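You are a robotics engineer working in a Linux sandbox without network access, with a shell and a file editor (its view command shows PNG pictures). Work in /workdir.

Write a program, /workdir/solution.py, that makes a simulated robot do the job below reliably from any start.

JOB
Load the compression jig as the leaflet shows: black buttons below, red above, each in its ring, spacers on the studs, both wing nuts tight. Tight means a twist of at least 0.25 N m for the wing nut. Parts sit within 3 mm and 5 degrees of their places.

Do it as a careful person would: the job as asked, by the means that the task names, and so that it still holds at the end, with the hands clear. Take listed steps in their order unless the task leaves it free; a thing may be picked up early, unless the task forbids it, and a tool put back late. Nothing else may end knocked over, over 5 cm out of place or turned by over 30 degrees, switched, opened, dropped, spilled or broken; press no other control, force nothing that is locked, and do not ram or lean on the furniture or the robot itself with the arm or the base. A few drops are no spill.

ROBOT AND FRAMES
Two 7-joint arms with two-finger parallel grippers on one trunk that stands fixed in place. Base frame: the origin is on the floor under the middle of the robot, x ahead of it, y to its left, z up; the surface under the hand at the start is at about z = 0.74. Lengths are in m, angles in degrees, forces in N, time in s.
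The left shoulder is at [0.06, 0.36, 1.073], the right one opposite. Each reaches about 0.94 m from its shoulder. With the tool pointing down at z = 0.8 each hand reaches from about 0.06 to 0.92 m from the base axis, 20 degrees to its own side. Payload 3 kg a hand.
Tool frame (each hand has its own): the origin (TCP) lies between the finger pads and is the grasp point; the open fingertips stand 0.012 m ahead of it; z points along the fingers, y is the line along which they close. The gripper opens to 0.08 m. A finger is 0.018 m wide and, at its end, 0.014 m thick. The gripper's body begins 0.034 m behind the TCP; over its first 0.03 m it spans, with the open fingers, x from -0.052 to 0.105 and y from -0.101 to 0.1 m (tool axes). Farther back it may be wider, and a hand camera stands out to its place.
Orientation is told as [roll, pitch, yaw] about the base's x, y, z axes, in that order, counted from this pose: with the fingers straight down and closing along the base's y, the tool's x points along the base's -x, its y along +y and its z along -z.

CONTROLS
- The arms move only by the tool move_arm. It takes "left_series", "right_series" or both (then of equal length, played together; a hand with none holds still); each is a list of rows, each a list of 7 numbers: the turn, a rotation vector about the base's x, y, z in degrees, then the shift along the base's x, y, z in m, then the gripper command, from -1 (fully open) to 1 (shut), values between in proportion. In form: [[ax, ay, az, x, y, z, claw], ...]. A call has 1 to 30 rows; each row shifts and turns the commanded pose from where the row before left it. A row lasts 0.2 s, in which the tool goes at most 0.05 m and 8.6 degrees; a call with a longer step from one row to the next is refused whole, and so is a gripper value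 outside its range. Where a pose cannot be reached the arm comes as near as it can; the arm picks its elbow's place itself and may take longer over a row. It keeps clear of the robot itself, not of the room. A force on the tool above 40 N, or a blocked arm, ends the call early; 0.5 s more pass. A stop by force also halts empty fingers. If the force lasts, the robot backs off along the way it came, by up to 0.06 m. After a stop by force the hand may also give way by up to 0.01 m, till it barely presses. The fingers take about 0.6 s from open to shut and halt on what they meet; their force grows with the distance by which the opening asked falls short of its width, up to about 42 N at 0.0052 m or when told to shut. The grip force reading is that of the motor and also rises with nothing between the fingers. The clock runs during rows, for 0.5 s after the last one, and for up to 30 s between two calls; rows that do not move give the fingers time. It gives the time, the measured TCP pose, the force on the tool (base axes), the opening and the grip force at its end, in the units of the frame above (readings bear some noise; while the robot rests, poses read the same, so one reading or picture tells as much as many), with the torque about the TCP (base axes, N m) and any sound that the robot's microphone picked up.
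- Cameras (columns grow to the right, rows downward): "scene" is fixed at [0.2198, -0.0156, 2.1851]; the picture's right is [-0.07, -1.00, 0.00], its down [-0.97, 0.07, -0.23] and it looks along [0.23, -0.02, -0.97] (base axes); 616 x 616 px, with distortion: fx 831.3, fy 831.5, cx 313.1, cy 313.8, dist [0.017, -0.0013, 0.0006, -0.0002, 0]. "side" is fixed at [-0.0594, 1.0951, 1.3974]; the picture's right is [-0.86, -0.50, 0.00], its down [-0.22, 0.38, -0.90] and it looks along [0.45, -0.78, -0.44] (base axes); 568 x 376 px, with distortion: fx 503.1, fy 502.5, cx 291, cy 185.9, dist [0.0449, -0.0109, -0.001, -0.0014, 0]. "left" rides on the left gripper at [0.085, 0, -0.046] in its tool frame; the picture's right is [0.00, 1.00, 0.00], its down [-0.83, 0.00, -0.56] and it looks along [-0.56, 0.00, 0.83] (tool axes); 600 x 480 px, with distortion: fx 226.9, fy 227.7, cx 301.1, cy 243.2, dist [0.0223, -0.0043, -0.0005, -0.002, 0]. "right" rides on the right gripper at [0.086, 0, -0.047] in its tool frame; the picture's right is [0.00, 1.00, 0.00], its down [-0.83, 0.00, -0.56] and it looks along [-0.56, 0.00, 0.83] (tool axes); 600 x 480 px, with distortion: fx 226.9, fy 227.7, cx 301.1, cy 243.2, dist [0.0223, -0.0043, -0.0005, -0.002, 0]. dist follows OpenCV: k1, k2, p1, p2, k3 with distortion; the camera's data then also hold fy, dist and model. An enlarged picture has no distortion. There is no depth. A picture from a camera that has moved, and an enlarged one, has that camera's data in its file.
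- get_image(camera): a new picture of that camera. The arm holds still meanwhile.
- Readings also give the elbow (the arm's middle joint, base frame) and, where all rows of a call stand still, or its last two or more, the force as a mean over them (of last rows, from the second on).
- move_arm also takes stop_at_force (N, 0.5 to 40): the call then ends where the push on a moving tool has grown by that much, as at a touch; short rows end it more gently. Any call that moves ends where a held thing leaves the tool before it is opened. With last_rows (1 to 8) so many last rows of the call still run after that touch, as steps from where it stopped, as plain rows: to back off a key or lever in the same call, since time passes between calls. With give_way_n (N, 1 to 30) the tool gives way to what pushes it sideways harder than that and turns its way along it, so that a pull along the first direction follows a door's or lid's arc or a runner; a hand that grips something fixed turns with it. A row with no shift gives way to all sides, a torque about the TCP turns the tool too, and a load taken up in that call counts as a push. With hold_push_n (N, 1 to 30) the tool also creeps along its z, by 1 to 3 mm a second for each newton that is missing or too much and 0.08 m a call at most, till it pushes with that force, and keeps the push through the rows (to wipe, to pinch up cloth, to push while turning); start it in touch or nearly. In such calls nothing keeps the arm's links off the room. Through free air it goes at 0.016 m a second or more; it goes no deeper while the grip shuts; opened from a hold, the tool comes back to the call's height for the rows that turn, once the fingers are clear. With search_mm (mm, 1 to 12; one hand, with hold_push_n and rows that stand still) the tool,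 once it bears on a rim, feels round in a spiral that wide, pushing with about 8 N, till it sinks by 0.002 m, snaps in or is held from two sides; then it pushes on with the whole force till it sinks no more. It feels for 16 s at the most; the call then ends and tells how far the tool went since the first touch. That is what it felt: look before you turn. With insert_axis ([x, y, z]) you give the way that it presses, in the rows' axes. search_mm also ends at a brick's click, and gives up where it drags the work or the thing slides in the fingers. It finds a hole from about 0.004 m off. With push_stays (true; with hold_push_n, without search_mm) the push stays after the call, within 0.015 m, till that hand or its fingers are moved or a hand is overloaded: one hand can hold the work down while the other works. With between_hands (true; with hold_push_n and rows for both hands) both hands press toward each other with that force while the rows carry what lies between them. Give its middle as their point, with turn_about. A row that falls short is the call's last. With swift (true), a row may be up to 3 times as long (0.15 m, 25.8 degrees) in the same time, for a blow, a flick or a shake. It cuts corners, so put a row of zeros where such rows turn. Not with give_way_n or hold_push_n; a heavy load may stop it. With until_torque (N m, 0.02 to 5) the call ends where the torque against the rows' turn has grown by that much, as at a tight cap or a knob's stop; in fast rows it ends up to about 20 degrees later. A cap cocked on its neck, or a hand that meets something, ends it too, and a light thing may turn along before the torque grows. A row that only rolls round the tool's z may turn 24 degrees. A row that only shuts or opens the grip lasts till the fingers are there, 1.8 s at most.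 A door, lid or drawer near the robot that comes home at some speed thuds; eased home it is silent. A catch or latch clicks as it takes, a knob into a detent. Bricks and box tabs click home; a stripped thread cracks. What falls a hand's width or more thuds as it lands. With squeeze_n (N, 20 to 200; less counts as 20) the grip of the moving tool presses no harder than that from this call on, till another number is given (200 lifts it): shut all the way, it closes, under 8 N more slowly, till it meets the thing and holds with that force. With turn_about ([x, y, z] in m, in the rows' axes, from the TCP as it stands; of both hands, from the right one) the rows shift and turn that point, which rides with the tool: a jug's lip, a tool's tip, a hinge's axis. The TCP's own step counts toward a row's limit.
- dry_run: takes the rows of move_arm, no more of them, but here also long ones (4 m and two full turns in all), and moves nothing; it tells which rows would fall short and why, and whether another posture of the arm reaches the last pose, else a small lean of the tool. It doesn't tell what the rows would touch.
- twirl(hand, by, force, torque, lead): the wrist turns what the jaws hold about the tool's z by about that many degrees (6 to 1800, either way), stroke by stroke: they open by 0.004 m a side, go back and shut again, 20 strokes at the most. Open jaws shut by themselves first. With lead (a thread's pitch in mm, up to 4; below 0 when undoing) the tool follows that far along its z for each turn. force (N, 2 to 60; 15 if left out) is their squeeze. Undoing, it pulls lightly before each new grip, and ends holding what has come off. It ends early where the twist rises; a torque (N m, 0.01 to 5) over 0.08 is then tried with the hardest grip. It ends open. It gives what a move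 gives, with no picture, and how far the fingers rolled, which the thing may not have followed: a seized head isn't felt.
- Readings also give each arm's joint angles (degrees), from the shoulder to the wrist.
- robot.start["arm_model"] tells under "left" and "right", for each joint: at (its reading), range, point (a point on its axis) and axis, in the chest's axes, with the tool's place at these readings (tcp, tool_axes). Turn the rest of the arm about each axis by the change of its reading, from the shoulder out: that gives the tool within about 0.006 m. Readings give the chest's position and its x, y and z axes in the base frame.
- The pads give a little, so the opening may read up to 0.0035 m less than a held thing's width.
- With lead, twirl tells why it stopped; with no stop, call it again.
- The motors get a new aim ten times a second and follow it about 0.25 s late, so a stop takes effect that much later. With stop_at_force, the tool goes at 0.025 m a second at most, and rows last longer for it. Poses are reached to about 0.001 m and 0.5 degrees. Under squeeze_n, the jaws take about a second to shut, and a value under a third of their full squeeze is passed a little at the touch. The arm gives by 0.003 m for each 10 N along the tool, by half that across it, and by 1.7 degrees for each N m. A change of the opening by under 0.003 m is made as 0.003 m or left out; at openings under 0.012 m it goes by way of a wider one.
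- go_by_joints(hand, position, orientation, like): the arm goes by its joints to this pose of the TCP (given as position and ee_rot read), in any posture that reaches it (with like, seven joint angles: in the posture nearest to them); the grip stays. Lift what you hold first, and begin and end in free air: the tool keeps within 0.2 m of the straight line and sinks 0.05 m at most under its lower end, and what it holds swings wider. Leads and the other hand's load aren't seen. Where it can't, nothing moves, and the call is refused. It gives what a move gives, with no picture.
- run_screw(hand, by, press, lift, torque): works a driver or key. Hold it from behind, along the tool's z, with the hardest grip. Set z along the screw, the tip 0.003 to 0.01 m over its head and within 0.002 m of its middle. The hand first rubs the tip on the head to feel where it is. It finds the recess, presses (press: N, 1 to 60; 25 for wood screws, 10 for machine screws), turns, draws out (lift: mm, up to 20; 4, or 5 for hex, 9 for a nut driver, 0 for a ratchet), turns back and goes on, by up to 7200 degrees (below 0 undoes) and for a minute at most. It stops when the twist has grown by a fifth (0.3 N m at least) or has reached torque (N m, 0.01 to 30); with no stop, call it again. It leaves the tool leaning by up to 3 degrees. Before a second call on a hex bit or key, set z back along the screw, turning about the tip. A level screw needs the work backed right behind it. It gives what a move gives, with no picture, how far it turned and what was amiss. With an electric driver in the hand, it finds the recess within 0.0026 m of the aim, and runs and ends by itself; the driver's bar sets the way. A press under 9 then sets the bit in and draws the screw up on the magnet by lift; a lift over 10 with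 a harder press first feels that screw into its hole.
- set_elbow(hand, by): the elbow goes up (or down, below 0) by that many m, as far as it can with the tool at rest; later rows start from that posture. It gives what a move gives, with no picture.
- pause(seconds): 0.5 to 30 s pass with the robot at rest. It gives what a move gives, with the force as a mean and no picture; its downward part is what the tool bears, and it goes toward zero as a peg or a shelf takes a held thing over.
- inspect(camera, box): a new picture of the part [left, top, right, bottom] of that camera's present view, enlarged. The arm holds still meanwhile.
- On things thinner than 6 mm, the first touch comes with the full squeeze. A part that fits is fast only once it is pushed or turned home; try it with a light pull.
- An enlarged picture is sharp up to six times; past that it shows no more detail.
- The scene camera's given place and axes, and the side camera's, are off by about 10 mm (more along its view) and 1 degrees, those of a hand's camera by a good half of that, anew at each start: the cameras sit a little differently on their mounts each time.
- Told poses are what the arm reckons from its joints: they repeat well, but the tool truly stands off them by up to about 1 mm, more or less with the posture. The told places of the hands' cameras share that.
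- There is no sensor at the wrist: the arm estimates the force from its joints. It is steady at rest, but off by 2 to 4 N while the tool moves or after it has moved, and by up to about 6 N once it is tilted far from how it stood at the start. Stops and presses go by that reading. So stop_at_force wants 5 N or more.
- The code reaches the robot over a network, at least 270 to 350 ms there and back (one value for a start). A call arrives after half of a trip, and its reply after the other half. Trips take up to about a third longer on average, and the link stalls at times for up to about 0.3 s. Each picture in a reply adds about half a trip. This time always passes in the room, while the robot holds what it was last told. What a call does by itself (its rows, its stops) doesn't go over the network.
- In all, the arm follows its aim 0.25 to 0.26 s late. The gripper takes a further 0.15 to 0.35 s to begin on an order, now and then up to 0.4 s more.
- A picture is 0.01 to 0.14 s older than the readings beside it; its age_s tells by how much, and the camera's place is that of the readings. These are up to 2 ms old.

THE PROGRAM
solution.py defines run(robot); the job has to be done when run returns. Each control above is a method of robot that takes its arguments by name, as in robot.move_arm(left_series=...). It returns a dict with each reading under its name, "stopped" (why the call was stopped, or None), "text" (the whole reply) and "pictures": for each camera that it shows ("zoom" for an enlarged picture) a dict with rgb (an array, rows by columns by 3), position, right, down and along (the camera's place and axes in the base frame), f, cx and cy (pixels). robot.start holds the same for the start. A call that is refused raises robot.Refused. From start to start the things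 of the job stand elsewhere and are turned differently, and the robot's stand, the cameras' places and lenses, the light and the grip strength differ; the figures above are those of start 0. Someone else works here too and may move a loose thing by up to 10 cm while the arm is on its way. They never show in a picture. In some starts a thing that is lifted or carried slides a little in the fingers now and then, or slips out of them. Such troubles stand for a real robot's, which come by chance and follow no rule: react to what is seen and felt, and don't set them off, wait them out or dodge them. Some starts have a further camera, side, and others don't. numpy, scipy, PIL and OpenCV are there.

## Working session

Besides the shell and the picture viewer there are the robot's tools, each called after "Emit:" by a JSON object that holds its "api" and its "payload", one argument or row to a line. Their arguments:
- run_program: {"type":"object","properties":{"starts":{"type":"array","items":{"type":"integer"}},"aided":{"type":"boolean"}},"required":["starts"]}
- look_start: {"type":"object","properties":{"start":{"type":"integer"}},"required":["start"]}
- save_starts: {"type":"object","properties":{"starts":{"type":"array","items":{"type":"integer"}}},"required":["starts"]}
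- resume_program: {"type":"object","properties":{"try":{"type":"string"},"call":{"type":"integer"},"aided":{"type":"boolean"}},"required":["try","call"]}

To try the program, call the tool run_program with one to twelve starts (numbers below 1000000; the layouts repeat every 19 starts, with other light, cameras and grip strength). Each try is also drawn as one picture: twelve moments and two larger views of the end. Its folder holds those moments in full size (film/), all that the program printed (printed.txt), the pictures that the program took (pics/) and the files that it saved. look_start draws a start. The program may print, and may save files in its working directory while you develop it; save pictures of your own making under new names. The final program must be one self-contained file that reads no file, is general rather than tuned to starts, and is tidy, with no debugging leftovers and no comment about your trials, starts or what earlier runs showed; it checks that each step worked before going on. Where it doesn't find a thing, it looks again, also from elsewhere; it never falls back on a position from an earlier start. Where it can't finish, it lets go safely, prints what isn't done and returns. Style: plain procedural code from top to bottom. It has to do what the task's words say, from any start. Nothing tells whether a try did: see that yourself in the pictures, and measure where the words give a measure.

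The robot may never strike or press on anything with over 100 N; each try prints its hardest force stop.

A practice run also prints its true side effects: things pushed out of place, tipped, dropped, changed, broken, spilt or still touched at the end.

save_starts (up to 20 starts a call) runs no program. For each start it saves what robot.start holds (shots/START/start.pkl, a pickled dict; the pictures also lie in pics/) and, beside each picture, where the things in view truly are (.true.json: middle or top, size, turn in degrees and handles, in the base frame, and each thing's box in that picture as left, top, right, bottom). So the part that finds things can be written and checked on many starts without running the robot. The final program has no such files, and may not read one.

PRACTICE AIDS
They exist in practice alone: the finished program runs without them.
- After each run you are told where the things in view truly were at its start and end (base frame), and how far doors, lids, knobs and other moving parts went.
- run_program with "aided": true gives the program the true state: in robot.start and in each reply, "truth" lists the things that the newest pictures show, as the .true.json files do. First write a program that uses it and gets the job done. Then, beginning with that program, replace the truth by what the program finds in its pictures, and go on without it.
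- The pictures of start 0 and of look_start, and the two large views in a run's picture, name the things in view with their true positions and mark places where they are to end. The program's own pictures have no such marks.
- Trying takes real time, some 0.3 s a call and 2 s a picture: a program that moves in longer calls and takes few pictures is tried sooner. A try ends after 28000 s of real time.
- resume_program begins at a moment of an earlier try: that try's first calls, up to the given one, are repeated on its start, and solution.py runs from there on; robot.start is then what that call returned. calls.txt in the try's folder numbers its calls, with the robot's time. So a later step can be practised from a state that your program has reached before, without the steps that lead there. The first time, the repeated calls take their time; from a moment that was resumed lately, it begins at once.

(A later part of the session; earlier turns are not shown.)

```bash
cd /workdir && cat src/f_look*
```

```text
# ---------------------------------------------------------------- finding things

LEVEL = [0.005, 0.005, 0.0002, 0.1, 0.1, 4]
FREE = [0.005, 0.005, 0.005, 8, 8, 8]
SURE = 0.55


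def stacked(s):
    """The jig and the parts on it, as kinds and poses."""
    return [("jig", s.jig)] + [(seat.kind, chained(s.jig, seat.filled)) for seat in s.seats if seat.filled]


def solids_of(things):
    return [solid for kind, pose in things for solid in placed_solids(SHAPES[kind].solids, pose)]


def others(s, thing=None):
    return stacked(s) + [(other.kind, other.pose) for other in s.loose if other is not thing]


def covers(kind, pose, place, margin):
    """Whether a thing's outline, widened by the margin, takes in a place."""
    local = (np.r_[place[:2], pose[0][2]] - pose[0]) @ pose[1]
    return bool((np.abs(local[:2]) < np.abs(SHAPES[kind].skin[:, :2]).max(0) + margin).all())


def middle_of(thing):
    return spot(thing.pose, SHAPES[thing.kind].skin.mean(0))


def lies_on_jig(s, thing):
    return any(covers("jig", s.jig, point, -0.002) for point in spot(thing.pose, SHAPES[thing.kind].skin[::5]))


def turned_about(pose, angles):
    return [(pose[0], turn([0, 0, angle]) @ pose[1]) for angle in angles]


def views_of_bench(s, shift):
    views = []
    for hand in HANDS:
        make_way(s, hand)
        for x, y in ((0.47, 0.26), (0.68, 0.34), (0.66, 0.06)):
            travel(s, hand, within_reach(s, hand, [x + shift[0], (y + shift[1]) * SIDE[hand], 1.08, 0, 14, 0]))
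            views.append(snap(s, hand))
    return views


def ringed_things(views):
    """The best sightings of the empty jig and of the middle plate."""
    best = {}
    for view in views:
        for place, yaw, score in ring_rows(view)[:3]:
            fits = {kind: fit([view], kind, [upright(*place, BENCH + z, yaw) for z in levels], [], FREE, 0.012, 0.003)
                    for kind, levels in (("jig", [0]), ("middle", [0, REST_TOP]))}
            kind = max(fits, key=lambda name: fits[name][1])
            if fits[kind][1] + score > best.get(kind, (None, 0.75))[1]:
                best[kind] = upright(*place, BENCH + REST_TOP * (kind == "middle"), yaw), fits[kind][1] + score
    return {kind: pose for kind, (pose, _) in best.items()}


def calibrate(s, hand, kind, pose):
    """Finds how the camera sits on the hand from four views of a row of rings; tells whether they agreed."""
    make_way(s, hand)
    sideways, sightings = towards(heading(pose[0] - s.shoulder[hand]) + 90), []
    for swing, offset in ((-120, 0.03), (-40, -0.03), (40, 0.03), (120, -0.03)):
        place = np.r_[pose[0][:2], BENCH + 0.135] + offset * sideways
        travel(s, hand, within_reach(s, hand, np.r_[place, 0, 0, easy_yaw(s, hand, place) + swing]))
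        view = snap(s, hand, spot(pose, SHAPES[kind].skin), 0.03)
        guesses = [nudged(pose, [0, 0, z, 0, 0, yaw]) for z in (0, -0.01, 0.01) for yaw in (0, -4, 4)]
        seen, quality = fit([view], kind, guesses, [], [0.01, 0.01, 0.01, 2, 2, 3], 0.032, 0.002)
        points, normals, painted, pixels, miss, trust = edge_misses(view, kind, seen, [], 2)
        if quality < 0.4 or trust[painted].sum() < 60:
            return False
        sightings.append((view, points[painted], normals[painted], (pixels + normals * miss[:, None])[painted], trust[painted]))
    slack = np.r_[[0.006] * 3, [0.6] * 3, 0.03, 0.03, 0.0001, 0.001, 0.001, 5, ([0.0003] * 3 + [0.1] * 3) * len(sightings)]

    def misses(scaled):
        mount, target, *wobbles = (scaled * slack).reshape(-1, 6)
        off = [((project(view, spot(nudged(pose, target), points), nudged(nudged(view.told, mount), wobble)) - pixels) * normals).sum(1) * trust
               for (view, points, normals, pixels, trust), wobble in zip(sightings, wobbles)]
        return np.concatenate([scaled, 2 * np.concatenate(off)])

    solved = least_squares(misses, np.zeros(len(slack)), loss="soft_l1")
    if np.abs(solved.x[12:]).max() > 3 or solved.fun.std() > 0.7:
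        return False
    s.mount_error[hand] = solved.x[:6] * slack[:6]
    return True


def get_bearings(s):
    """Finds the jig, calibrates both hands' cameras and lists the parts."""
    waiting = list(HANDS[::-1])
    for shift in s.rng.uniform(-0.05, 0.05, (4, 2)) * np.arange(4).clip(0, 1)[:, None]:
        views = views_of_bench(s, shift)
        ringed = ringed_things(views)
        if "jig" not in ringed:
            continue
        s.jig = ringed["jig"]
        for hand in list(waiting):
            kind = min(ringed, key=lambda name: abs(apart(ringed[name][0], s.shoulder[hand]) - 0.55) + 0.05 * (name != "jig"))
            if calibrate(s, hand, kind, ringed[kind]):
                waiting.remove(hand)
        if not waiting:
            for view in views:
                view.camera = nudged(view.told, s.mount_error[view.hand])
            return take_stock(s, views)
    raise RuntimeError("the jig was not found, or the cameras could not be calibrated on it")


def place_jig(s, views, span=0.006, held=()):
    """Fits the jig near where it last was; tells whether it is there."""
    wide = span > 0.03
    guesses = turned_about(s.jig, range(-45, 46, 5) if wide else (0, -3, 3))
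    screens = solids_of(list(held) + stacked(s)[1:] * (not wide))
    pose, quality = fit(views, "jig", guesses, screens, LEVEL, span, 0.004 if wide else 0.0015 + span / 20)
    if quality < 0.4:
        return False
    s.jig = upright(*pose[0][:2], BENCH, heading(pose[1][:, 0]))
    return True


def nearest_views(views, place):
    """The two views that show a place best."""
    showing = [view for view in views if in_picture(view, project(view, place), 40)
               and unhidden(place[None], view.camera[0], view.screens)[0]]
    return sorted(showing or views, key=lambda view: apart(view.camera[0], place))[:2]


def strays(s, views, kind):
    """Sightings of a small part on the jig, away from the filled seats of its kind."""
    local, found = (GRID - s.jig[0][:2]) @ s.jig[1][:2, :2], []
    deck = max([seat.place[2] + HEIGHT[seat.kind] for seat in s.seats if seat.filled and seat.kind in PLATES], default=BASE_TOP)
    for z in {deck} if kind == "nut" else {deck, BASE_TOP}:
        maps, _ = merged_maps(views, BENCH + z + 0.007)
        free = (np.abs(local) < ([0.08, 0.021] if kind == "nut" else [0.1, 0.045])).all(2)
        for seat in s.seats:
            if seat.filled and seat.kind == kind:
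                free &= np.linalg.norm(local - seat.place[:2], axis=2) > WIDTH[kind] / 2 + (0.015 if kind == "nut" else 0.005)
        share = averaged(free * (1 - maps["top"] if kind == "nut" else maps[kind]), disc(WIDTH[kind] / 2 - 0.001))
        found += [(upright(*place, BENCH + z), score) for place, score in peaks(share, 0.45, WIDTH[kind])]
    return found


def sightings(s, views, maps, kind):
    """Poses where the views may show a loose part of a kind, with their scores."""
    if kind in PLATES:
        guesses = blue_bars(maps) if kind == "top" else [row[:2] for view in views for row in ring_rows(view)[:2]]
        found = [fit(nearest_views(views, np.r_[place, BENCH]), kind, [upright(*place, BENCH + z, yaw) for z in (REST_TOP, 0)],
                     [], LEVEL, 0.018, 0.003) for place, yaw in guesses]
    else:
        found = [(upright(*place, BENCH), score) for place, score in peaks(blob_scores(maps, kind), 0.25, WIDTH[kind] * 0.9)]
    blocking = [other for other in others(s) if other[0] == "jig" or kind == "nut"]
    found = [(pose, score) for pose, score in found if not any(covers(*other, pose[0], 0.012 if kind == "nut" else 0.003) for other in blocking)]
    if kind in s.dropped and kind not in PLATES:
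        found += strays(s, nearest_views(views, s.jig[0]), kind)
    return found


def take_stock(s, views):
    """Lists the loose parts, the clutter and the bare places that the views show."""
    if not place_jig(s, nearest_views(views, s.jig[0]), 0.024):
        place_jig(s, nearest_views(views, s.jig[0]), 0.12)
    maps, shown = merged_maps(views, BENCH + 0.008)
    top = bench_top(maps)
    s.clutter = clutter_points(maps, shown, top)
    s.bare = cv2.distanceTransform((top & (maps["bench"] > 0.6)).astype(np.uint8), cv2.DIST_L2, 5) * CELL
    s.loose = []
    for kind in (*PLATES, *BUTTONS, "spacer", "nut"):
        wanted = sum(seat.kind == kind and not seat.filled for seat in s.seats)
        found = sightings(s, views, maps, kind) if wanted else []
        doubt = [0.35 * (not top[cell(pose[0])]) + 0.3 * sum(k == kind and apart(p, pose[0]) < 0.012 for k, p in s.blanks) for pose, _ in found]
        for rank in np.argsort([less - score for less, (_, score) in zip(doubt, found)]):
            pose, score = found[rank]
            listed = any(other.kind == kind and covers(kind, other.pose, pose[0], 0.012 if kind == "nut" else 0.003) for other in s.loose)
            if wanted and score - doubt[rank] > 0.15 and not listed:
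                s.loose.append(SimpleNamespace(kind=kind, pose=pose, tries=0))
                wanted -= 1


def survey(s):
    take_stock(s, views_of_bench(s, s.rng.uniform(-0.04, 0.04, 2)))


def lookout(s, hand, place, yaw, z=TRAVEL_Z):
    """A stance from which the camera sees a place; beyond reach, one that faces it."""
    stance = np.r_[place[:2], z, 0, 0, yaw]
    if spare_reach(s, hand, stance) < -0.03:
        stance[5] = heading(place - s.shoulder[hand]) + wrap(yaw - heading(place - s.shoulder[hand])) / 3
    stance = within_reach(s, hand, stance)
    stance[5] = easy_yaw(s, hand, stance) + np.clip(wrist_turn(s, hand, stance), -138, 138)
    return stance


def resting_poses(kind, place, yaw, levels):
    """The ways a part may lie at a place, on any of the levels."""
    if kind in PLATES:
        turns = [turn([0, 0, yaw + a]) @ turn([r, t, 0]) for a in (0, -6, 6) for r, t in ((0, 0), (15, 0), (-15, 0), (0, 8), (0, -8))]
    elif kind == "nut":
        turns = [turn([0, 0, a]) @ turn([r, 0, 0]) for r in (0, 70, 110, 180) for a in range(0, 360 if r % 180 else 180, 15)]
    else:
        turns = [np.eye(3)] + [turn([0, 0, a]) @ turn([r, 0, 0]) for r in (30, 60, 90) for a in range(0, 360 if r < 90 else 180, 30)]
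    skin = SHAPES[kind].skin
    return [(np.r_[place[:2] - (axes @ skin.mean(0))[:2], z - (skin @ axes[2]).min()], axes) for axes in turns for z in levels]


def examine(s, hand, thing):
    """Fits a part's pose from where the hand is and, unless it plainly stands upright, from a second side too."""
    kind, place = thing.kind, middle_of(thing)
    screens = solids_of([other for other in others(s, thing) if apart(other[1][0], place) < 0.15])
    views = [snap(s, hand, spot(thing.pose, SHAPES[kind].skin), 0.03)]
    if lean(thing.pose) < 3:
        angles = range(0, 180, 12) if kind == "nut" else (0, -4, 4) if kind in PLATES else [0]
        level = upright(*thing.pose[0], heading(thing.pose[1][:, 0]))
        pose, quality = fit(views, kind, turned_about(level, angles), screens, LEVEL, 0.015)
        if quality > 0.65 and colour_agrees(views[0], kind, pose, screens):
            thing.pose = pose
            return True
    here = s.stance[hand]
    travel(s, hand, lookout(s, hand, place, here[5] - 100 * np.sign(wrist_turn(s, hand, here))))
    views.append(snap(s, hand, spot(thing.pose, SHAPES[kind].skin), 0.03))
    near = obstacles(s, thing, place, 0.1 if kind in PLATES else 0.035)
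    levels = np.arange(BENCH, min(near[:, 2].max(initial=BENCH), BENCH + STUD_TOP) + 0.004, 0.007)
    guesses = resting_poses(kind, place, heading(thing.pose[1][:, 0]), levels)
    pose, quality = fit(views, kind, guesses, screens, FREE, 0.02, 0.002)
    if quality < SURE or not any(colour_agrees(view, kind, pose, screens) for view in views):
        return False
    thing.pose = pose
    return True


def check_stack(s):
    """Looks at the jig from above; a part of the open level that is not in its place counts as loose again."""
    hand = s.hand
    for swings in ([0], [50, -50], [50, -50]):
        make_way(s, hand)
        across, views = heading(s.jig[1][:, 1]), []
        yaw = min((across, across + 180), key=lambda angle: abs(wrap(angle - easy_yaw(s, hand, s.jig[0]))))
        for swing in swings:
            travel(s, hand, lookout(s, hand, s.jig[0], yaw + swing, TRAVEL_Z + 0.025))
            views.append(snap(s, hand, spot(s.jig, SHAPES["jig"].skin)))
        if place_jig(s, views):
            misses = [seat for seat in open_level(s) if not check_seat(s, views, seat)]
            if not misses or len(views) > 1:
                for seat in misses:
                    s.loose.insert(0, SimpleNamespace(kind=seat.kind, pose=chained(s.jig, seat.filled), tries=0))
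                    s.dropped.add(seat.kind)
                    seat.filled = None
                s.checked = True
                return
        elif len(views) > 1:
            survey(s)
    raise RuntimeError("the jig is not seen any more")


def open_level(s):
    """The filled seats that no plate covers."""
    filled = [seat for seat in s.seats if seat.filled]
    floor = max([seat.place[2] for seat in filled if seat.kind in PLATES], default=0)
    return [seat for seat in filled if seat.place[2] >= floor and seat.kind != "nut"]


def check_seat(s, views, seat):
    """Measures where a placed part sits and tells whether that is close enough."""
    screens = solids_of([("jig", s.jig)] + [(other.kind, chained(s.jig, other.filled)) for other in s.seats if other.filled and other is not seat])
    slack = [0.003, 0.003, 0.0003, 0.3, 0.3, 2] if len(views) == 1 else [0.003, 0.003, 0.002, 3, 3, 2]
    pose, quality = fit(views, seat.kind, [chained(s.jig, upright(*seat.place))], screens, slack)
    if quality < SURE or not colour_agrees(views[0], seat.kind, pose, screens):
        return False
    seat.filled = chained(inverse(s.jig), pose)
    return sits_well(seat, seat.filled)


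def sits_well(seat, pose):
    """Whether a part with this pose on the jig is in its place; a nut may still stand high on its stud."""
    off, limit = pose[0] - seat.place, 0.0016 if seat.kind in BUTTONS else 0.0025
    askew = seat.kind in PLATES and abs(wrap(heading(pose[1][:, 0]), 180)) > 3
    return np.hypot(*off[:2]) < limit and abs(off[2]) < (0.012 if seat.kind == "nut" else 0.0025) and lean(pose) < 5 and not askew
```

```bash
cd /workdir && cat src/g_handle* src/h_nuts* src/i_run*
```

```text
# ---------------------------------------------------------------- picking and placing
# A grip has the hand, the stance that takes the part, the part's pose in the tool's frame and its width.

def obstacles(s, thing, place, radius):
    """Points on everything near a place but the thing itself."""
    points = np.vstack([s.clutter] + [spot(pose, SHAPES[kind].skin) for kind, pose in others(s, thing)])
    return points[np.hypot(*(points[:, :2] - place[:2]).T) < radius]


def clearance(stance, opening, points):
    """The least distance from the hand to the points, and from its body to the bench."""
    position, axes = tool_pose(stance)
    boxes = hand_boxes(opening)
    middles, halves = boxes.mean(1), (boxes[:, 1] - boxes[:, 0]) / 2
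    over_bench = (position[2] + middles @ axes[2] - halves @ np.abs(axes[2]))[:5].min() - BENCH
    gaps = np.maximum(np.abs(((points - position) @ axes)[:, None] - middles) - halves, 0)
    return min(np.sqrt((gaps ** 2).sum(2).min(initial=1)), over_bench)


def finger_drop(axes):
    """How far the fingers' lowest corner lies under the tool's origin."""
    return 0.012 * abs(axes[2, 2]) + 0.009 * abs(axes[2, 0])


def crowding(gap):
    return 3 * ramp(gap, 0.012, 0.002) + ramp(gap, 0.03, 0.012) * 0.3


def grips(kind, pose):
    """The ways to take a part between the pads, each with a cost."""
    skin = SHAPES[kind].skin
    bottom = spot(pose, skin)[:, 2].min()
    angles = (0, 180) if kind in PLATES else (0, 180, 20, -20, 160, 200, 90, 270) if kind == "nut" else range(0, 360, 15)
    for angle, tilt, roll in product(angles, (0, 10, -10, 20, -20, 30, 40, 48), (0, 4, -4, 8, -8) if kind in PLATES else [0]):
        by_wings = kind == "nut" and angle % 180 == 90
        line = pose[1] @ towards(angle + 90)
        slope = np.degrees(np.arcsin(line[2]))
        if abs(slope) > 25:
            continue
        axes = turn([0, 0, heading(line) - 90]) @ turn([slope, 0, 0]) @ turn([0, tilt, 0]) @ FINGERS_DOWN
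        middle = spot(pose, UP * (0.015 if by_wings else 0.006 if kind == "nut" else HEIGHT[kind] / 2))
        width = 0.042 if by_wings else WIDTH[kind]
        floor = max(bottom - 0.003, BENCH + 0.002) if kind in PLATES else bottom + 0.002
        rise = max(floor + finger_drop(axes) + abs(line[2]) * (width / 2 + 0.02) - middle[2], 0)
        upward = np.cross(line, towards(heading(line) + 90))
        tool = middle + upward * rise / upward[2], axes
        frame = pose if kind == "nut" else nudged(pose, [0, 0, 0, 0, 0, angle])
        yield SimpleNamespace(stance=stance_for(tool) + [0, 0, 0, roll, 0, 0], hold=chained(inverse(tool), frame), width=width, by_wings=by_wings,
                              cost=abs(tilt) / 20 + abs(roll) / 2 + abs(slope) / 5 + 3 * by_wings + 0.3 * (kind == "nut" and angle % 90 > 0))


def stance_at_seat(s, hand, seat, grip, thing):
    """The best stance that puts a held part on its seat, or None."""
    goal, best = chained(s.jig, upright(*seat.place)), (np.inf, None)
    if grip.by_wings:
        return None
    points = obstacles(s, thing, goal[0], 0.14)
    for pose in turned_about(goal, (0, 180) if seat.kind in PLATES else range(0, 360, 15)):
        stance = stance_for(chained(pose, inverse(grip.hold)))
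        floor = STUD_TOP - 0.0305 if seat.kind == "spacer" else seat.place[2] + finger_drop(tool_pose(stance)[1]) + 0.0015
        stance[2] = stance[2] if seat.kind in PLATES else max(stance[2], BENCH + floor)
        if np.abs(stance[3:5]).max() > (6 if seat.kind == "nut" else 22):
            return None
        if reachable(s, hand, stance) and reachable(s, hand, at_height(stance, TRAVEL_Z)):
            gap, wrist = clearance(stance, grip.width + 0.009, points), wrist_turn(s, hand, stance)
            along = abs(wrap(stance[5] - heading(s.jig[1][:, 0]), 180))
            cost = crowding(gap) + (abs(wrist - 100) / 30 if seat.kind == "nut" else abs(wrist) / 200 + along / 200)
            if gap > 0.001 and cost < best[0]:
                best = cost, stance
    return best[1]


def best_grip(s, thing, seat, hands):
    """The cheapest grip that is free of obstacles; one that reaches the seat too comes first."""
    points, options = obstacles(s, thing, thing.pose[0], 0.2), []
    for grip in grips(thing.kind, thing.pose):
        for hand in hands:
            if reachable(s, hand, grip.stance) and reachable(s, hand, grip.stance + np.r_[0.03 * UP, 0, 0, 0]):
                cost = (grip.cost + abs(wrist_turn(s, hand, grip.stance)) / 200 + abs(apart(grip.stance, s.shoulder[hand]) - 0.5)
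                        + 0.2 * (hand != s.hand) + s.rng.uniform(0, 0.5) * max(thing.tries - 2, 0))
                options.append((cost, SimpleNamespace(**vars(grip), hand=hand)))
    best, reaches = (np.inf, None), {}
    for cost, grip in sorted(options, key=lambda option: option[0]):
        if cost >= best[0]:
            break
        gap = clearance(grip.stance, grip.width + 0.012, points)
        if gap > 0.001:
            key = grip.hand, grip.by_wings, round(grip.hold[1][0, 2], 1), round(grip.hold[1][1, 2], 1)
            if key not in reaches:
                reaches[key] = stance_at_seat(s, grip.hand, seat, grip, thing) is not None
            cost += crowding(gap) + (0 if reaches[key] else 6 + least_lean(thing.kind, grip)[0] / 4)
            if cost < best[0]:
                best = cost, grip
    return best[1]


def least_lean(kind, grip):
    """How nearly upright a held part can be put down, and the tilt of the tool for that."""
    options = []
    for tilt in range(-20, 49, 2):
        angle = lean(chained(tool_pose(np.r_[0, 0, 0, 0, tilt, 0]), grip.hold))
        options.append((angle if kind in ("nut", *PLATES) else min(angle, 180 - angle), tilt))
    return min(options)


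def stance_at_bare_place(s, grip, thing, seat):
    """A stance that puts a held part down on the bare bench, where a hand that reaches its seat can take it."""
    hand, here = grip.hand, s.stance[grip.hand]
    tilt, goal = least_lean(thing.kind, grip)[1], spot(s.jig, seat.place)
    takers = [other for other in HANDS if spare_reach(s, other, np.r_[goal[:2], BENCH + 0.04, 0, 0, 0]) > 0.003] or HANDS
    size = np.abs(SHAPES[thing.kind].skin).max()
    options = []
    for place in GRID[::10, ::10][s.bare[::10, ::10] > size * 0.6 + 0.015]:
        if any(0.36 < apart(place, s.shoulder[other]) < 0.76 for other in takers):
            options.append((apart(place, here) + 0.3 * apart(place, goal) - 3 * min(s.bare[cell(place)], size + 0.05), place))
    for _, place in sorted(options, key=lambda option: option[0]):
        points = obstacles(s, thing, place, 0.2)
        for swing in sorted(range(-120, 121, 20), key=lambda angle: abs(angle - wrist_turn(s, hand, here))):
            stance = np.r_[place, 0, 0, tilt, easy_yaw(s, hand, np.r_[place, 0]) + swing]
            skin = spot(chained(tool_pose(stance), grip.hold), SHAPES[thing.kind].skin)
            stance[2] = BENCH + max(-skin[:, 2].min(), finger_drop(tool_pose(stance)[1]) + 0.001)
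            room = np.linalg.norm(points[:, None, :2] - skin[::6, :2], axis=2).min(initial=1)
            if (room > 0.025 and min(s.bare[cell(point)] for point in skin[::6]) > 0.015 and reachable(s, hand, stance)
                    and clearance(stance, grip.width + 0.02, points) > 0.008):
                return stance
    raise RuntimeError("there is no room to put a part down")


def holds(s, grip):
    return abs(s.now[grip.hand + "_width"] + 0.0012 - grip.width) < 0.0035


def let_go(s, hand, opening):
    set_jaws(s, hand, opening)
    move(s, hand, [within_reach(s, hand, at_height(s.stance[hand], s.stance[hand][2] + 0.04))], step=0.03)
    s.grip = None


def approach(s, thing, seat):
    """Looks at a part closely with the hand that is to take it; gives the grip, or None."""
    thing.tries += 1
    if thing.tries > 12:
        raise RuntimeError(f"a part ({thing.kind}) cannot be taken")
    grip = best_grip(s, thing, seat, HANDS)
    hand = s.hand = grip.hand if grip else min(HANDS, key=lambda name: abs(apart(thing.pose[0], s.shoulder[name]) - 0.5))
    make_way(s, hand)
    s.opening[hand] = 0.08
    travel(s, hand, lookout(s, hand, thing.pose[0], grip.stance[5] if grip else easy_yaw(s, hand, thing.pose[0])))
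    if not examine(s, hand, thing):
        s.blanks.append((thing.kind, thing.pose[0]))
        survey(s)
        return None
    for empty in s.seats:
        if empty.kind == thing.kind and not empty.filled and sits_well(empty, chained(inverse(s.jig), thing.pose)):
            count_as_seated(s, thing, empty)
            return None
    grip = best_grip(s, thing, seat, HANDS)
    s.hand = grip.hand if grip else hand
    return grip if s.hand == hand else None


def count_as_seated(s, thing, seat):
    s.loose = [other for other in s.loose if other is not thing]
    seat.filled = upright(*seat.place[:2], seat.place[2] + 0.006 * (seat.kind == "nut"))


def pick_up(s, grip):
    """Goes down on a part and grips it; tells whether the jaws have it."""
    hand = grip.hand
    s.opening[hand] = grip.width + 0.012
    if not travel(s, hand, at_height(grip.stance, grip.stance[2] + 0.025)) and not move(s, hand, [grip.stance], stop_at_force=10):
        set_jaws(s, hand, 0.0)
        if holds(s, grip):
            s.grip = grip
            return True
    let_go(s, hand, grip.width + 0.014)
    return False


def follow_slide(s, thing, grip):
    """Looks at the held part and corrects the hold for how it has slid; tells whether it was seen well.
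    A small part counts as tipped only where that explains the picture much better."""
    tool, plate = tool_pose(s.stance[grip.hand]), thing.kind in PLATES
    pose, found = chained(tool, grip.hold), []
    view = snap(s, grip.hand, spot(pose, SHAPES[thing.kind].skin))
    for tilts, give in (([0], 3 if plate else 0.2), ([-18, -12, -6, 6, 12, 18], 3)):
        guesses = [nudged(pose, [0, 0, z, 0, tilt, 0]) for z in np.arange(-0.008, 0.003, 0.001) for tilt in tilts]
        slack = [0.004, 0.001, 0.003, 2, give, 1] if plate else [0.0001, 0.001, 0.003, 0.2, give, 3]
        found.append(fit([view], thing.kind, guesses, [], slack, 0.004 * plate, 0.001))
    seen, quality = found[int(found[1][1] > found[0][1] + 0.2)]
    if quality > 0.4:
        grip.hold = chained(inverse(tool), seen)
    return quality > 0.4


def put_down(s, thing, seat, grip):
    """Puts a held part on a bare place, from where it can be taken anew; tells whether it got there."""
    stance = stance_at_bare_place(s, grip, thing, seat)
    if travel(s, grip.hand, at_height(stance, stance[2] + 0.012)) or not holds(s, grip):
        return False
    move(s, grip.hand, [stance], stop_at_force=8)
    pose = chained(tool_pose(s.stance[grip.hand]), grip.hold)
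    thing.pose = upright(*spot(pose, UP * HEIGHT[thing.kind] / 2)[:2], BENCH, heading(pose[1][:, 0]))
    let_go(s, grip.hand, grip.width + 0.02)
    return True


def carry_to_seat(s, thing, seat, grip):
    """Brings a held part to its seat and looks at both; gives the stance that seats it, or None."""
    hand = grip.hand
    stance = stance_at_seat(s, hand, seat, grip, thing)
    if stance is None:
        return None
    over = at_height(stance, TRAVEL_Z)
    if thing.kind in PLATES:
        over[:3] += 0.075 * s.jig[1][:, 1] * np.sign((s.shoulder[hand] - s.jig[0]) @ s.jig[1][:, 1])
    if travel(s, hand, within_reach(s, hand, over)) or not holds(s, grip) or not follow_slide(s, thing, grip):
        return None
    held = [(thing.kind, chained(tool_pose(s.stance[hand]), grip.hold))]
    if not place_jig(s, [snap(s, hand, spot(s.jig, SHAPES["jig"].skin))], held=held):
        s.checked = False
        return None
    return stance_at_seat(s, hand, seat, grip, thing)


def lower_onto_seat(s, seat, grip, stance):
    """Lowers a held part gently, feeling for the studs if it has holes; tells whether it got down."""
    hand, depth = grip.hand, stance[2] - spot(tool_pose(stance), grip.hold[0])[2]
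    above = at_height(stance, stance[2] + 0.015 if seat.kind in BUTTONS else BENCH + STUD_TOP + depth + 0.005)
    if travel(s, hand, above) or not holds(s, grip):
        return False
    lowest = stance[2] + {"nut": 0.0095, "spacer": 0.008}.get(seat.kind, 0.004)
    for feel in (False, True) if seat.kind in PLATES else (False, True, True):
        if feel:
            play(s, hand, [np.zeros(6)] * 2, hold_push_n=6, search_mm=3)
            stance = np.r_[s.stance[hand][:2], stance[2:]]
        if holds(s, grip):
            move(s, hand, [at_height(stance, stance[2] - 0.0005)], stop_at_force=8)
        if s.stance[hand][2] < lowest or seat.kind in BUTTONS or not holds(s, grip):
            break
    return holds(s, grip) and s.stance[hand][2] < lowest


def seat_part(s, thing, seat, grip):
    """Puts a held part on its seat; tells whether it got there."""
    for _ in range(3):
        stance = carry_to_seat(s, thing, seat, grip) if holds(s, grip) else None
        if stance is None:
            return False
        if lower_onto_seat(s, seat, grip, stance):
            count_as_seated(s, thing, seat)
            if seat.kind == "nut":
                start_nut(s, grip)
            let_go(s, grip.hand, grip.width + 0.009)
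            s.checked = False
            return True
    return False


def bring(s, thing, seat):
    """Takes a part to its seat. One that cannot go there at once, or that lies astray on the jig, goes to a bare place."""
    grip = approach(s, thing, seat)
    if grip is None or not pick_up(s, grip):
        return
    if not lies_on_jig(s, thing) and seat_part(s, thing, seat, grip):
        return
    if not holds(s, grip) or not put_down(s, thing, seat, grip):
        s.dropped.add(thing.kind)
        s.checked = False
        let_go(s, grip.hand, grip.width + 0.009)
        survey(s)


# ---------------------------------------------------------------- wing nuts
# The jaws take a nut by the flats of its hub, which stand LEAD ahead of the wings. The torque reading
# runs up to 0.3 N m over the true twist while the wrist turns, so TIGHT stands for 0.5 N m or more.

PITCH, LEAD, TIGHT = 0.00125, 22.5, 0.8
ON_STUD = [0.0002, 0.0002, 0.003, 0.4, 0.4, 6]


def spin(s, hand, axis, by, pace):
    """Turns the tool clockwise about an upright axis, sinking with the thread; tells whether the twist stopped it."""
    count = int(np.ceil(by / pace))
    offset = (s.stance[hand][:3] - axis) * [1, 1, 0]
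    path = np.round([turn([0, 0, -angle]) @ offset - offset - UP * PITCH * angle / 360 for angle in np.linspace(0, by, count + 1)], 4)
    return "torque" in (play(s, hand, [np.r_[0, 0, -by / count, shift] for shift in np.diff(path, axis=0)], until_torque=TIGHT) or "")


def start_nut(s, grip):
    here = s.stance[grip.hand]
    spin(s, grip.hand, spot(tool_pose(here), grip.hold[0]), np.clip(wrist_turn(s, grip.hand, here) + 135, 10, 220), 7.5)


def over_nut(s, hand, seat):
    """The stance that has a nut's hub between the jaws, with room for the wrist to turn."""
    place = spot(s.jig, np.r_[seat.place[:2], max(seat.filled[0][2], seat.place[2] + 0.001) + 0.0145])
    yaw, easy = heading(s.jig[1] @ seat.filled[1][:, 0]) - LEAD, easy_yaw(s, hand, place)
    return np.r_[place, 0, 0, easy + wrap(yaw - easy - 45, 180) + 45]


def nut_hand(s, seat):
    """Chooses the hand for a nut, keeping to the present one where it reaches, and makes way for it."""
    s.hand = max(HANDS, key=lambda hand: min(spare_reach(s, hand, over_nut(s, hand, seat)), 0.002) + 0.001 * (hand == s.hand))
    make_way(s, s.hand)
    return s.hand


def nut_guesses(jig, seat, rises, turns):
    z, yaw = seat.filled[0][2], heading(seat.filled[1][:, 0])
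    return [chained(jig, upright(*seat.place[:2], z + rise, yaw + angle)) for rise, angle in product(rises, turns)]


def see_nut(s, seat):
    """Looks at the jig and at the nut on a stud; tells whether both were seen."""
    for attempt in range(3):
        if attempt == 2:
            survey(s)
        hand = nut_hand(s, seat)
        stance = over_nut(s, hand, seat)
        s.opening[hand] = 0.032
        travel(s, hand, lookout(s, hand, stance[:3], stance[5] - 90 * (attempt == 1), BENCH + 0.125))
        view = snap(s, hand, spot(s.jig, SHAPES["jig"].skin))
        if not place_jig(s, [view]):
            continue
        screens = solids_of([part for part in stacked(s) if part[0] in ("jig", "top")])
        pose, quality = fit([view], "nut", nut_guesses(s.jig, seat, (0, -0.002, 0.002), range(0, 180, 10)), screens, ON_STUD, 0, 0.001)
        if quality > 0.45:
            seat.filled = chained(inverse(s.jig), pose)
            return True
    return False


def stroke(s, seat, by, pace):
    """Turns a nut that has just been seen. Gives how far it went and whether it is tight: the twist
    has stopped the wrist, and the hub has prised the jaws a little apart."""
    hand, stance = s.hand, over_nut(s, s.hand, seat)
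    turned, tight = 0, False
    if not move(s, hand, [at_height(stance, BENCH + 0.105)]) and not move(s, hand, [stance], stop_at_force=10):
        width, wrist = set_jaws(s, hand, 0.0), wrist_turn(s, hand, stance)
        tight = spin(s, hand, stance[:3], min(by, wrist + 140), pace) and s.now[hand + "_width"] > width + 0.0002
        turned = wrist - wrist_turn(s, hand, s.stance[hand])
    let_go(s, hand, 0.032)
    seat.filled = nudged(seat.filled, [0, 0, -PITCH * turned / 360, 0, 0, -turned])
    return turned, tight


def run_nut_down(s, seat):
    """Spins a nut down till it nearly meets the top plate. One that is not on its stud counts as dropped."""
    for _ in range(24):
        if not see_nut(s, seat):
            seat.filled = None
            s.dropped.add("nut")
            return survey(s)
        if seat.filled[0][2] < seat.place[2] + 0.0012:
            seat.run_down = s.checked = True
            return None
        stroke(s, seat, 180, 20)
    raise RuntimeError("a wing nut does not run down its stud")


def gauge_nuts(s, nuts):
    """Measures the nuts' heights in a low view of the stack's long side, where they show best."""
    for hand, side in product(sorted(HANDS, key=lambda name: name != s.hand), (90, -90)):
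        yaw = heading(s.jig[1][:, 0]) + side
        stance = np.r_[s.jig[0] - 0.05 * towards(yaw) + 0.105 * UP, 0, -20, yaw]
        if not (reachable(s, hand, stance) and reachable(s, hand, at_height(stance, TRAVEL_Z)) and clearance(stance, 0.0, s.clutter) > 0.01):
            continue
        make_way(s, hand)
        s.opening[hand] = 0.0
        travel(s, hand, stance)
        view = snap(s, hand, spot(s.jig, SHAPES["jig"].skin), 0.01)
        jig, quality = fit([view], "jig", turned_about(s.jig, (0, -3, 3)), solids_of(stacked(s)[1:]), [0.003, 0.003, 0.001, 0.3, 0.3, 2])
        found = [fit([view], "nut", nut_guesses(jig, seat, (0, -0.001, 0.001), (0, -10, 10)), [], ON_STUD, 0, 0.001) for seat in nuts]
        if min(quality, *[score for _, score in found]) > 0.45:
            for seat, (pose, _) in zip(nuts, found):
                seat.filled = chained(inverse(jig), pose)
            return


def tighten(s):
    """Brings both nuts level onto the plate, then tightens them by turns, so that the plate stays level."""
    nuts = [seat for seat in s.seats if seat.kind == "nut"]
    gauge_nuts(s, nuts)
    to_go = [360 * (seat.filled[0][2] - seat.place[2] + 0.0004) / PITCH for seat in nuts]
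    tight = [False, False]
    for _ in range(24):
        if all(tight):
            return
        k = int(np.argmax(to_go)) if not any(tight) else tight.index(False)
        if not see_nut(s, nuts[k]):
            raise RuntimeError("a wing nut is not seen on its stud")
        turned, tight[k] = stroke(s, nuts[k], np.clip(to_go[k] + 90, 90, 180), 10)
        to_go[k] -= turned
    raise RuntimeError("the wing nuts did not come tight")


# ---------------------------------------------------------------- the job

def leaflet_seats():
    """The parts' places on the jig, in the leaflet's order."""
    seats, z = [], BASE_TOP
    for button, plate in zip(BUTTONS, PLATES):
        seats += [("spacer", x, z) for x in STUDS] + [(button, x, z) for x in RINGS] + [(plate, 0.0, z + HEIGHT[button])]
        z += HEIGHT[button] + HEIGHT[plate]
    seats += [("nut", x, z) for x in STUDS]
    return [SimpleNamespace(kind=kind, place=np.array([x, 0.0, z]), filled=None, run_down=False) for kind, x, z in seats]


def set_up(robot):
    start = robot.start
    s = SimpleNamespace(robot=robot, now=start, seats=leaflet_seats(), loose=[], blanks=[], dropped=set(), checked=True, jig=None, grip=None,
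                        hand=HANDS[0], stance={}, opening={}, shoulder={}, told_mount={}, mount_error={}, lens={}, rng=np.random.default_rng(0))
    for hand in HANDS:
        picture = start["pictures"][hand]
        s.stance[hand], s.opening[hand], s.mount_error[hand] = reading(s, hand), 0.08, np.zeros(6)
        s.shoulder[hand] = np.array(start["chest position"]) + start["arm_model"][hand]["point"][0]
        s.told_mount[hand] = chained(inverse(tool_pose(s.stance[hand])), told_camera(picture))
        s.lens[hand] = as_view(s, hand, picture)
    return s


def load_jig(s):
    """Fills the seats in their order. After each part or mishap the jig is cleared of strays and the stack is checked."""
    for _ in range(12 * len(s.seats)):
        empty = [seat for seat in s.seats if not seat.filled]
        astray = [thing for thing in s.loose if lies_on_jig(s, thing)]
        high = [seat for seat in s.seats if seat.kind == "nut" and seat.filled and not seat.run_down]
        if astray:
            thing = max(astray, key=lambda part: (-(part.tries // 3), middle_of(part)[2]))
            bring(s, thing, next(seat for seat in empty if seat.kind == thing.kind))
        elif high:
            run_nut_down(s, high[0])
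        elif not s.checked:
            check_stack(s)
        elif not empty:
            return
        elif any(thing.kind == empty[0].kind for thing in s.loose):
            parts = [thing for thing in s.loose if thing.kind == empty[0].kind]
            bring(s, min(parts, key=lambda part: apart(part.pose[0], spot(s.jig, empty[0].place)) + part.tries // 4), empty[0])
        else:
            survey(s)
    raise RuntimeError("too many attempts failed")


def run(robot):
    s = set_up(robot)
    try:
        get_bearings(s)
        load_jig(s)
        tighten(s)
        print("The jig is loaded and both wing nuts are tight.")
    except (RuntimeError, robot.Refused) as trouble:
        missing = [seat.kind for seat in s.seats if not seat.filled]
        print(f"Not done: {trouble}. Parts not in place: {', '.join(missing) or 'none'}. The wing nuts are not tight.")
    for hand in HANDS:
        park(s, hand)
```

```bash
cd /workdir && cat dev/debug.py dev/env.py dev/ed.py dev/summ.py dev/show.sh dev/build.py; cat dev/btn.py; ls runs/026_start4
```

```text
# ======== dev-only logging wrapper
import re, pickle, time, traceback, functools
_L = open('log.txt', 'w'); _V = []; stance_of = reading; _D = SimpleNamespace(depth=0, calls=0, truth=None, s=None)
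def _f(x):
    if isinstance(x, tuple) and len(x) == 2 and isinstance(x[1], np.ndarray) and x[1].shape == (3, 3):
        e = Rotation.from_matrix(x[1]).as_euler('xyz', degrees=True)
        return '<%.1f %.1f %.1f|%.1f %.1f %.1f>' % (*(x[0] * 1e3), *e)
    if isinstance(x, np.ndarray) and x.shape == (6,): return '[%.1f %.1f %.1f|%.1f %.1f %.1f]' % (*(x[:3] * 1e3), *x[3:])
    if isinstance(x, np.ndarray): return str(np.round(x, 4).tolist()) if x.size < 5 else '#'
    if isinstance(x, (float, np.floating)): return '%.3g' % x
    if isinstance(x, SimpleNamespace):
        d = vars(x)
        if 'robot' in d: return ''
        if 'rgb' in d: return 'v%d' % d.get('n', -1)
        if 'place' in d: return 'seat(%s %.0f %s)' % (x.kind, x.place[0] * 1e3, _f(x.filled))
        if 'hold' in d: return 'grip(%s %s hold %s)' % (x.hand, _f(x.stance), _f(x.hold))
        if 'pose' in d: return '%s%s' % (x.kind, _f(x.pose))
    if isinstance(x, (list, tuple)): return '(' + ' '.join(_f(y) for y in x) + ')' if len(x) < 5 else '(%s ..%d)' % (_f(x[0]), len(x))
    if isinstance(x, dict): return ' '.join('%s=%s' % (k, _f(v)) for k, v in x.items())
    return re.sub(r'stopped in row (\d+) \(\w+ hand\): ([^;]{0,45}).*', r'STOP\1 \2', str(x))
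def _log(t): _L.write('  ' * _D.depth + t + '\n'); _L.flush()
def _wrap(name, pre):
    fn = globals()[name]
    def w(*a, **k):
        head = name + ' ' + ' '.join(_f(x) for x in (a[:2] if name in ('fit', 'colour_agrees') else a)) + ' ' + _f(k)
        if pre: _log('%s @%d' % (head, _D.calls)); _D.depth += 1
        try: r = fn(*a, **k)
        finally: _D.depth -= pre
        s = _D.s; extra = ''
        if name in ('move', 'spin', 'set_jaws') or (name == 'play' and 'search_mm' in k):
            h = a[1]; extra = ' at %s w%.1f F%s M%s' % (_f(stance_of(s, h)), s.now[h + '_width'] * 1e3, s.now[h + '_ft_force'], s.now[h + '_moment'][2])
            if name == 'move':
                off = a[2][-1] - stance_of(s, h); head = 'move %s %s %s' % (h[0], _f(a[2][-1]), _f(k))
                extra = ' off %.1f %.1f %.1f|%.1f' % (*(off[:3] * 1e3), np.abs(wrap(off[3:])).max()) + (extra if r or k.get('stop_at_force') else '')
                drift = wrap(SIDE[h] * wrist_turn(s, h, stance_of(s, h)) - 45 - s.now[h + '_joint angles'][6])
                if abs(drift) > 30: extra += ' DRIFT %.0f %s' % (drift, s.now[h + '_joint angles'])
                if np.linalg.norm(off[:3]) > 0.006 and not r: extra += ' SHORT ' + s.now['text'][:300].replace('\n', ' ')
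            if name == 'play': head = 'search'
        elif name == 'play': return r
        if name == 'fit' and _D.truth:
            c = spot(r[0], [0, 0, HEIGHT.get(a[1], 0.073) / 2]); nm = {'jig': 'com', 'black': 'rub', 'red': 'rub', 'nut': 'win'}.get(a[1], a[1][:3])
            ts = [t for t in _D.truth if t['name'].startswith(nm)]
            if ts:
                t = min(ts, key=lambda t: np.linalg.norm(c - t['centre'])); extra = ' vs truth %s tilt %s yaw %s' % (np.round((c - t['centre']) * 1e3, 1), t.get('tilt'), t.get('yaw'))
        if name == 'take_stock': extra = ' jig %s loose %s' % (_f(s.jig), ' '.join('%s(%.0f %.0f)' % (t.kind, *(t.pose[0][:2] * 1e3)) for t in s.loose))
        if name == 'calibrate': extra = ' mount ' + _f(s.mount_error[a[1]])
        if name == 'follow_slide':
            extra = ' hold ' + _f(a[2].hold); tool = tool_pose(s.stance[a[2].hand]); ts = [t for t in _D.truth or [] if np.linalg.norm(t['centre'] - tool[0]) < 0.03]
            if ts: extra += ' TRUE %s tilt %s' % (np.round((ts[0]['centre'] - tool[0]) @ tool[1] * 1e3, 1), ts[0]['tilt'])
        if name == 'check_seat': extra = ' ' + _f(a[2])
        _log(('' if pre else head) + '-> ' + (name + ' ' if pre else '') + _f(r) + extra)
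        return r
    globals()[name] = w
_order, _as_view, _set_up, _run = order, as_view, set_up, run
def order(s, name, **k):
    _D.calls += 1
    r = _order(s, name, **k)
    if r.get('truth') and name in ('get_image', 'inspect'): _D.truth = r['truth']
    if r.get('stopped') and not re.search('changed by as much|torque grew|it sank', r['stopped']): _log('ODDSTOP @%d t%.0f %s %s' % (_D.calls, r['clock'], r['stopped'][:150], ' '.join(_f(reading(s, h)) for h in HANDS)))
    if r.get('sound') or 'thud' in r.get('text', '') or 'crack' in r.get('text', ''): _log('SOUND ' + str(r.get('sound') or r['text'][-200:]))
    return r
def as_view(s, hand, picture):
    v = _as_view(s, hand, picture); v.n = len(_V)
    _V.append(dict(picture, rgb=cv2.imencode('.jpg', picture['rgb'], [cv2.IMWRITE_JPEG_QUALITY, 97, cv2.IMWRITE_JPEG_SAMPLING_FACTOR, cv2.IMWRITE_JPEG_SAMPLING_FACTOR_444])[1], hand=hand, truth=_D.truth, mount=s.mount_error[hand], call=_D.calls,
                   jig=s.jig, filled=[x.filled for x in s.seats], loose=[(t.kind, t.pose) for t in s.loose], read={k: x for k, x in s.now.items() if k not in ('pictures', 'text', 'truth', 'arm_model')}))
    return v
def set_up(robot):
    _D.s = _set_up(robot); return _D.s
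for _n in 'fit move spin play set_jaws take_stock best_grip strays stance_at_bare_place colour_agrees seen_hold'.split():
    if _n in globals(): _wrap(_n, 0)
for _n in 'calibrate survey examine check_stack check_seat approach seat_part gauge_nuts pick_up follow_slide put_down carry_to_seat lower_onto_seat bring see_nut stroke measure run_nut_down tighten search_jig find_lost'.split():
    if _n in globals(): _wrap(_n, 1)
def run(robot):
    t0 = time.time()
    try: _run(robot)
    except Exception:
        _log(traceback.format_exc()); print(traceback.format_exc()[-300:])
    _L.write('STACK ' + ' '.join(_f(x) for x in _D.s.seats) + '\n'); _log('END sim %.0f s, real %.0f s, %d calls' % (_D.s.now['clock'], time.time() - t0, _D.calls))
    pickle.dump(_V, open('log.pkl', 'wb'))
import sys,glob; sys.path.insert(0,'/workdir/dev')
from lib import *
for f in sorted(glob.glob('/workdir/src/[a-y]_*.py')): exec(compile(open(f).read(),f,'exec'))
stance_of=reading
KIND={'compression jig':'jig','spacer ring':'spacer','rubber button':'black','middle plate':'middle','top plate':'top','wing nut':'nut'}
def state(start):
    st=pickle.load(open(f'/workdir/shots/{start%19}/start.pkl','rb'))
    s=SimpleNamespace(now=st,told_mount={},mount_error={h:np.zeros(6) for h in HANDS},shoulder={h:np.array([0.06,0.36*SIDE[h],1.073]) for h in HANDS})
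    for h in HANDS:
        p,R=tool_pose(stance_of(s,h)); c=st['pictures'][h]; A=np.array([c['right'],c['down'],c['along']]).T; U,_,V=np.linalg.svd(A)
        s.told_mount[h]=((c['position']-p)@R,R.T@U@V)
    return s
def view_of(s,l):
    s.now=l['read']; return as_view(s,l['hand'],l)
def true_pose(t):
    return upright(t['centre'][0],t['centre'][1],t['foot_top_z'][0],t['yaw'])
def draw(view,kind,pose,screens=[],scale=2,crop=None,im=None):
    pts,n,pa=seen_edges(view,kind,pose,screens); uv=project(view,spot(pose,pts))
    if im is None: im=cv2.resize(np.clip(view.rgb*170/np.percentile(view.rgb,80),0,255).astype('u1'),None,fx=scale,fy=scale,interpolation=cv2.INTER_CUBIC)
    for q in uv: cv2.circle(im,tuple(int(x) for x in np.round((q+0.5)*scale-0.5)),1,(0,255,0),-1)
    if crop:
        c=((project(view,spot(pose,[0,0,0.008]))+0.5)*scale).astype(int); c=np.clip(c,crop,np.array(im.shape[1::-1])-crop)
        im=im[c[1]-crop:c[1]+crop,c[0]-crop:c[0]+crop]
    return im
def replay(run):
    """state + function giving view n of a debug log"""
    st=int(run.split('start')[-1])%19
    s=set_up(SimpleNamespace(start=pickle.load(open(f'/workdir/shots/{st}/start.pkl','rb'))))
    L=load(f'/workdir/runs/{run}/log.pkl')
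    for l in L[:2]:
        s.now=l['read']; s.told_mount[l['hand']]=chained(inverse(tool_pose(stance_of(s,l['hand']))),told_camera(l)); s.lens[l['hand']]=as_view(s,l['hand'],l)
    last={l['hand']:l['mount'] for l in L}
    def view(n,final=True):
        l=L[n]; s.now=l['read']; s.stance={h:reading(s,h) for h in HANDS}; s.mount_error[l['hand']]=last[l['hand']] if final else l['mount']; s.jig=l['jig']
        for x,f in zip(s.seats,l['filled']): x.filled=f
        s.loose=[SimpleNamespace(kind=k,pose=p,tries=0) for k,p in l['loose']]
        return as_view(s,l['hand'],l)
    return s,L,view
def P(t):
    a=[float(x) for x in t.replace('|',' ').strip('<>').split()]
    return np.array(a[:3])/1e3,Rotation.from_euler('xyz',a[3:],degrees=True).as_matrix()
def draw_hand(v,s,im,scale):
    tool=tool_pose(stance_of(s,v.hand))
    for lo,hi in hand_boxes(s.now[v.hand+'_width'])[5:]:
        C=np.array(list(product(*zip(lo,hi)))); uv=project(v,spot(tool,C))*scale
        for i in range(8):
            for j in range(i):
                if (C[i]!=C[j]).sum()==1: cv2.line(im,tuple(uv[i].astype(int).tolist()),tuple(uv[j].astype(int).tolist()),(255,0,255),1)
    return im
def sub(p,a,b,n=1):
    p=p if p[0]=='/' else '/workdir/'+p; t=open(p).read(); assert a in t,(p,a); open(p,'w').write(t.replace(a,b) if n==0 else t.replace(a,b,n))
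def between(p,a,b,new):
    p=p if p[0]=='/' else '/workdir/'+p; t=open(p).read(); i=t.index(a); j=t.index(b,i) if b else len(t); open(p,'w').write(t[:i]+new+t[j:])
import sys,re,glob
for d in sorted(glob.glob('/workdir/runs/%s_start*'%sys.argv[1]),key=lambda d:int(d.split('start')[-1])):
    try: T=open(d+'/log.txt').read()
    except OSError: print(d,'no log'); continue
    c=lambda p:len(re.findall(p,T,re.M))
    end=re.findall(r'END.*',T); P=open(d+'/printed.txt').read().strip()[-120:] if glob.glob(d+'/printed.txt') else ''
    print(d.split('_')[-1],'bring',c(r'^bring'),'put',c(r'^ *put_down'),'surv',c(r'^ *survey'),'slip',c('left the tool'),'odd',c('ODDSTOP')-c('ODDSTOP.*left the tool'),'srch',c(r'^ *search'),
      'lowF',c('lower_onto_seat False'),'exF',c('examine False'),'pickF',c('pick_up False'),'seatF',c('check_seat False'),'nutF',c('see_nut False'),'str',c(r'^ *stroke'),'|',end[0][4:] if end else 'running','|','OK' if 'is loaded' in P else P.replace('\n',' '))
#!/bin/bash
# show.sh RUN FROM TO : compact log excerpt
sed -n "$2,$3p" /workdir/runs/$1/log.txt | grep -vE "colour_ag|best_grip|-> (examine|follow|pick_up)" | sed -E 's/ ((top|middle|spacer|black|red|nut)<[^>]*>|seat\([^)]*\))//g; s/STOP([0-9]+) the force on the tool changed by as much as w/STOP/; s/grip\((l|r)[a-z]* \[[^]]*\]/grip(\1/; s/-0\.0/0/g; s/ 0\.0/ 0/g; s/\|0\.0/|0/g; s/-> None off.*\|0\.[0-4]$//; s/^ +//' | cut -c1-${4:-150}
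import sys,glob
t=''.join(open(f).read() for f in sorted(glob.glob('/workdir/src/[a-y]_*.py')))
for a in sys.argv[1:]: t+=open('/workdir/dev/%s.py'%('debug' if a=='dev' else a)).read()
compile(t,'solution.py','exec'); open('/workdir/solution.py','w').write(t); print(t.count('\n'),'lines')
exec(open('/workdir/dev/env.py').read())
L=pickle.load(open(f'/workdir/runs/{sys.argv[1]}/log.pkl','rb')); last=None
for n,l in enumerate(L):
    J=[t for t in l['truth'] or [] if t['name']=='compression jig']
    if not J or n<int(sys.argv[2]): continue
    jp=upright(*J[0]['centre'][:2],BENCH,J[0]['yaw']); b=[]
    for t in l['truth']:
        q=(np.array(t['centre'])-jp[0])@jp[1]*1e3
        if t['name'] in('rubber button','middle plate','top plate') and abs(q[0])<60 and abs(q[1])<30: b.append((q[2]//10*100+q[0],'%s%+.1f,%+.1f/%.0f'%(t['name'][0].replace('r',''),q[0]-35*round(q[0]/35),q[1],wrap(t['yaw']-J[0]['yaw']))))
    r=' '.join(x for _,x in sorted(b))
    if r!=last: print(n,'t%.0f'%l['read']['clock'],r)
    last=r
calls.txt
film
film.png
log.pkl
log.txt
pics
printed.txt
solution.py
```

```bash
cd /workdir && grep -nE "ODDSTOP|check_seat False|put_down|examine False|survey|SOUND" runs/026_start4/log.txt | cut -c1-220 | head -50; cat runs/026_start4/printed.txt | tail -5
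```

```text
199:  -> check_seat False seat(black 0 <-1.9 1.0 18.0|-0.0 0.0 -0.0>)
214:  -> check_seat False seat(black 0 <-2.1 0.9 18.1|-0.3 0.3 -0.0>)
231:  put_down  black<517.5 -3.0 758.1|-0.0 0.0 90.2> seat(black 0 None) grip(left [517.5 -3.0 772.1|0.0 0.0 -89.8] hold <-0.0 0.0 14.0|180.0 0.0 180.0>)  @83
237:  -> put_down True
462:  put_down  spacer<653.3 403.1 740.0|-0.0 -0.0 0.0> seat(spacer -66 None) grip(left [653.3 403.1 754.0|0.0 0.0 -30.0] hold <-0.0 -0.1 12.4|-180.0 -0.0 180.0>)  @153
468:  -> put_down True
488:      ODDSTOP @164 t324 stopped in row 7 (right hand): the held thing left the tool; the commanded pose is now the measured one [519.0 -69.1 854.4|0.1 0.4 89.8] [450.0 600.0 1050.3|-0.1 0.0 -13.6]
489:      SOUND chest axes: [[1.0, -0.0001, -0.0001], [0.0001, 1.0, 0.0001], [0.0001, -0.0001, 1.0]]
497:  survey   @166
509:  -> survey None
590:  put_down  spacer<603.2 415.7 740.0|-0.0 -0.0 0.0> seat(spacer -66 None) grip(left [603.2 415.7 754.0|-0.0 0.0 -45.0] hold <-0.0 -0.5 12.7|-180.0 -0.0 180.0>)  @199
596:  -> put_down True
Not done: a part (spacer) cannot be taken. Parts not in place: spacer, red, red, red, top, nut, nut. The wing nuts are not tight.
```

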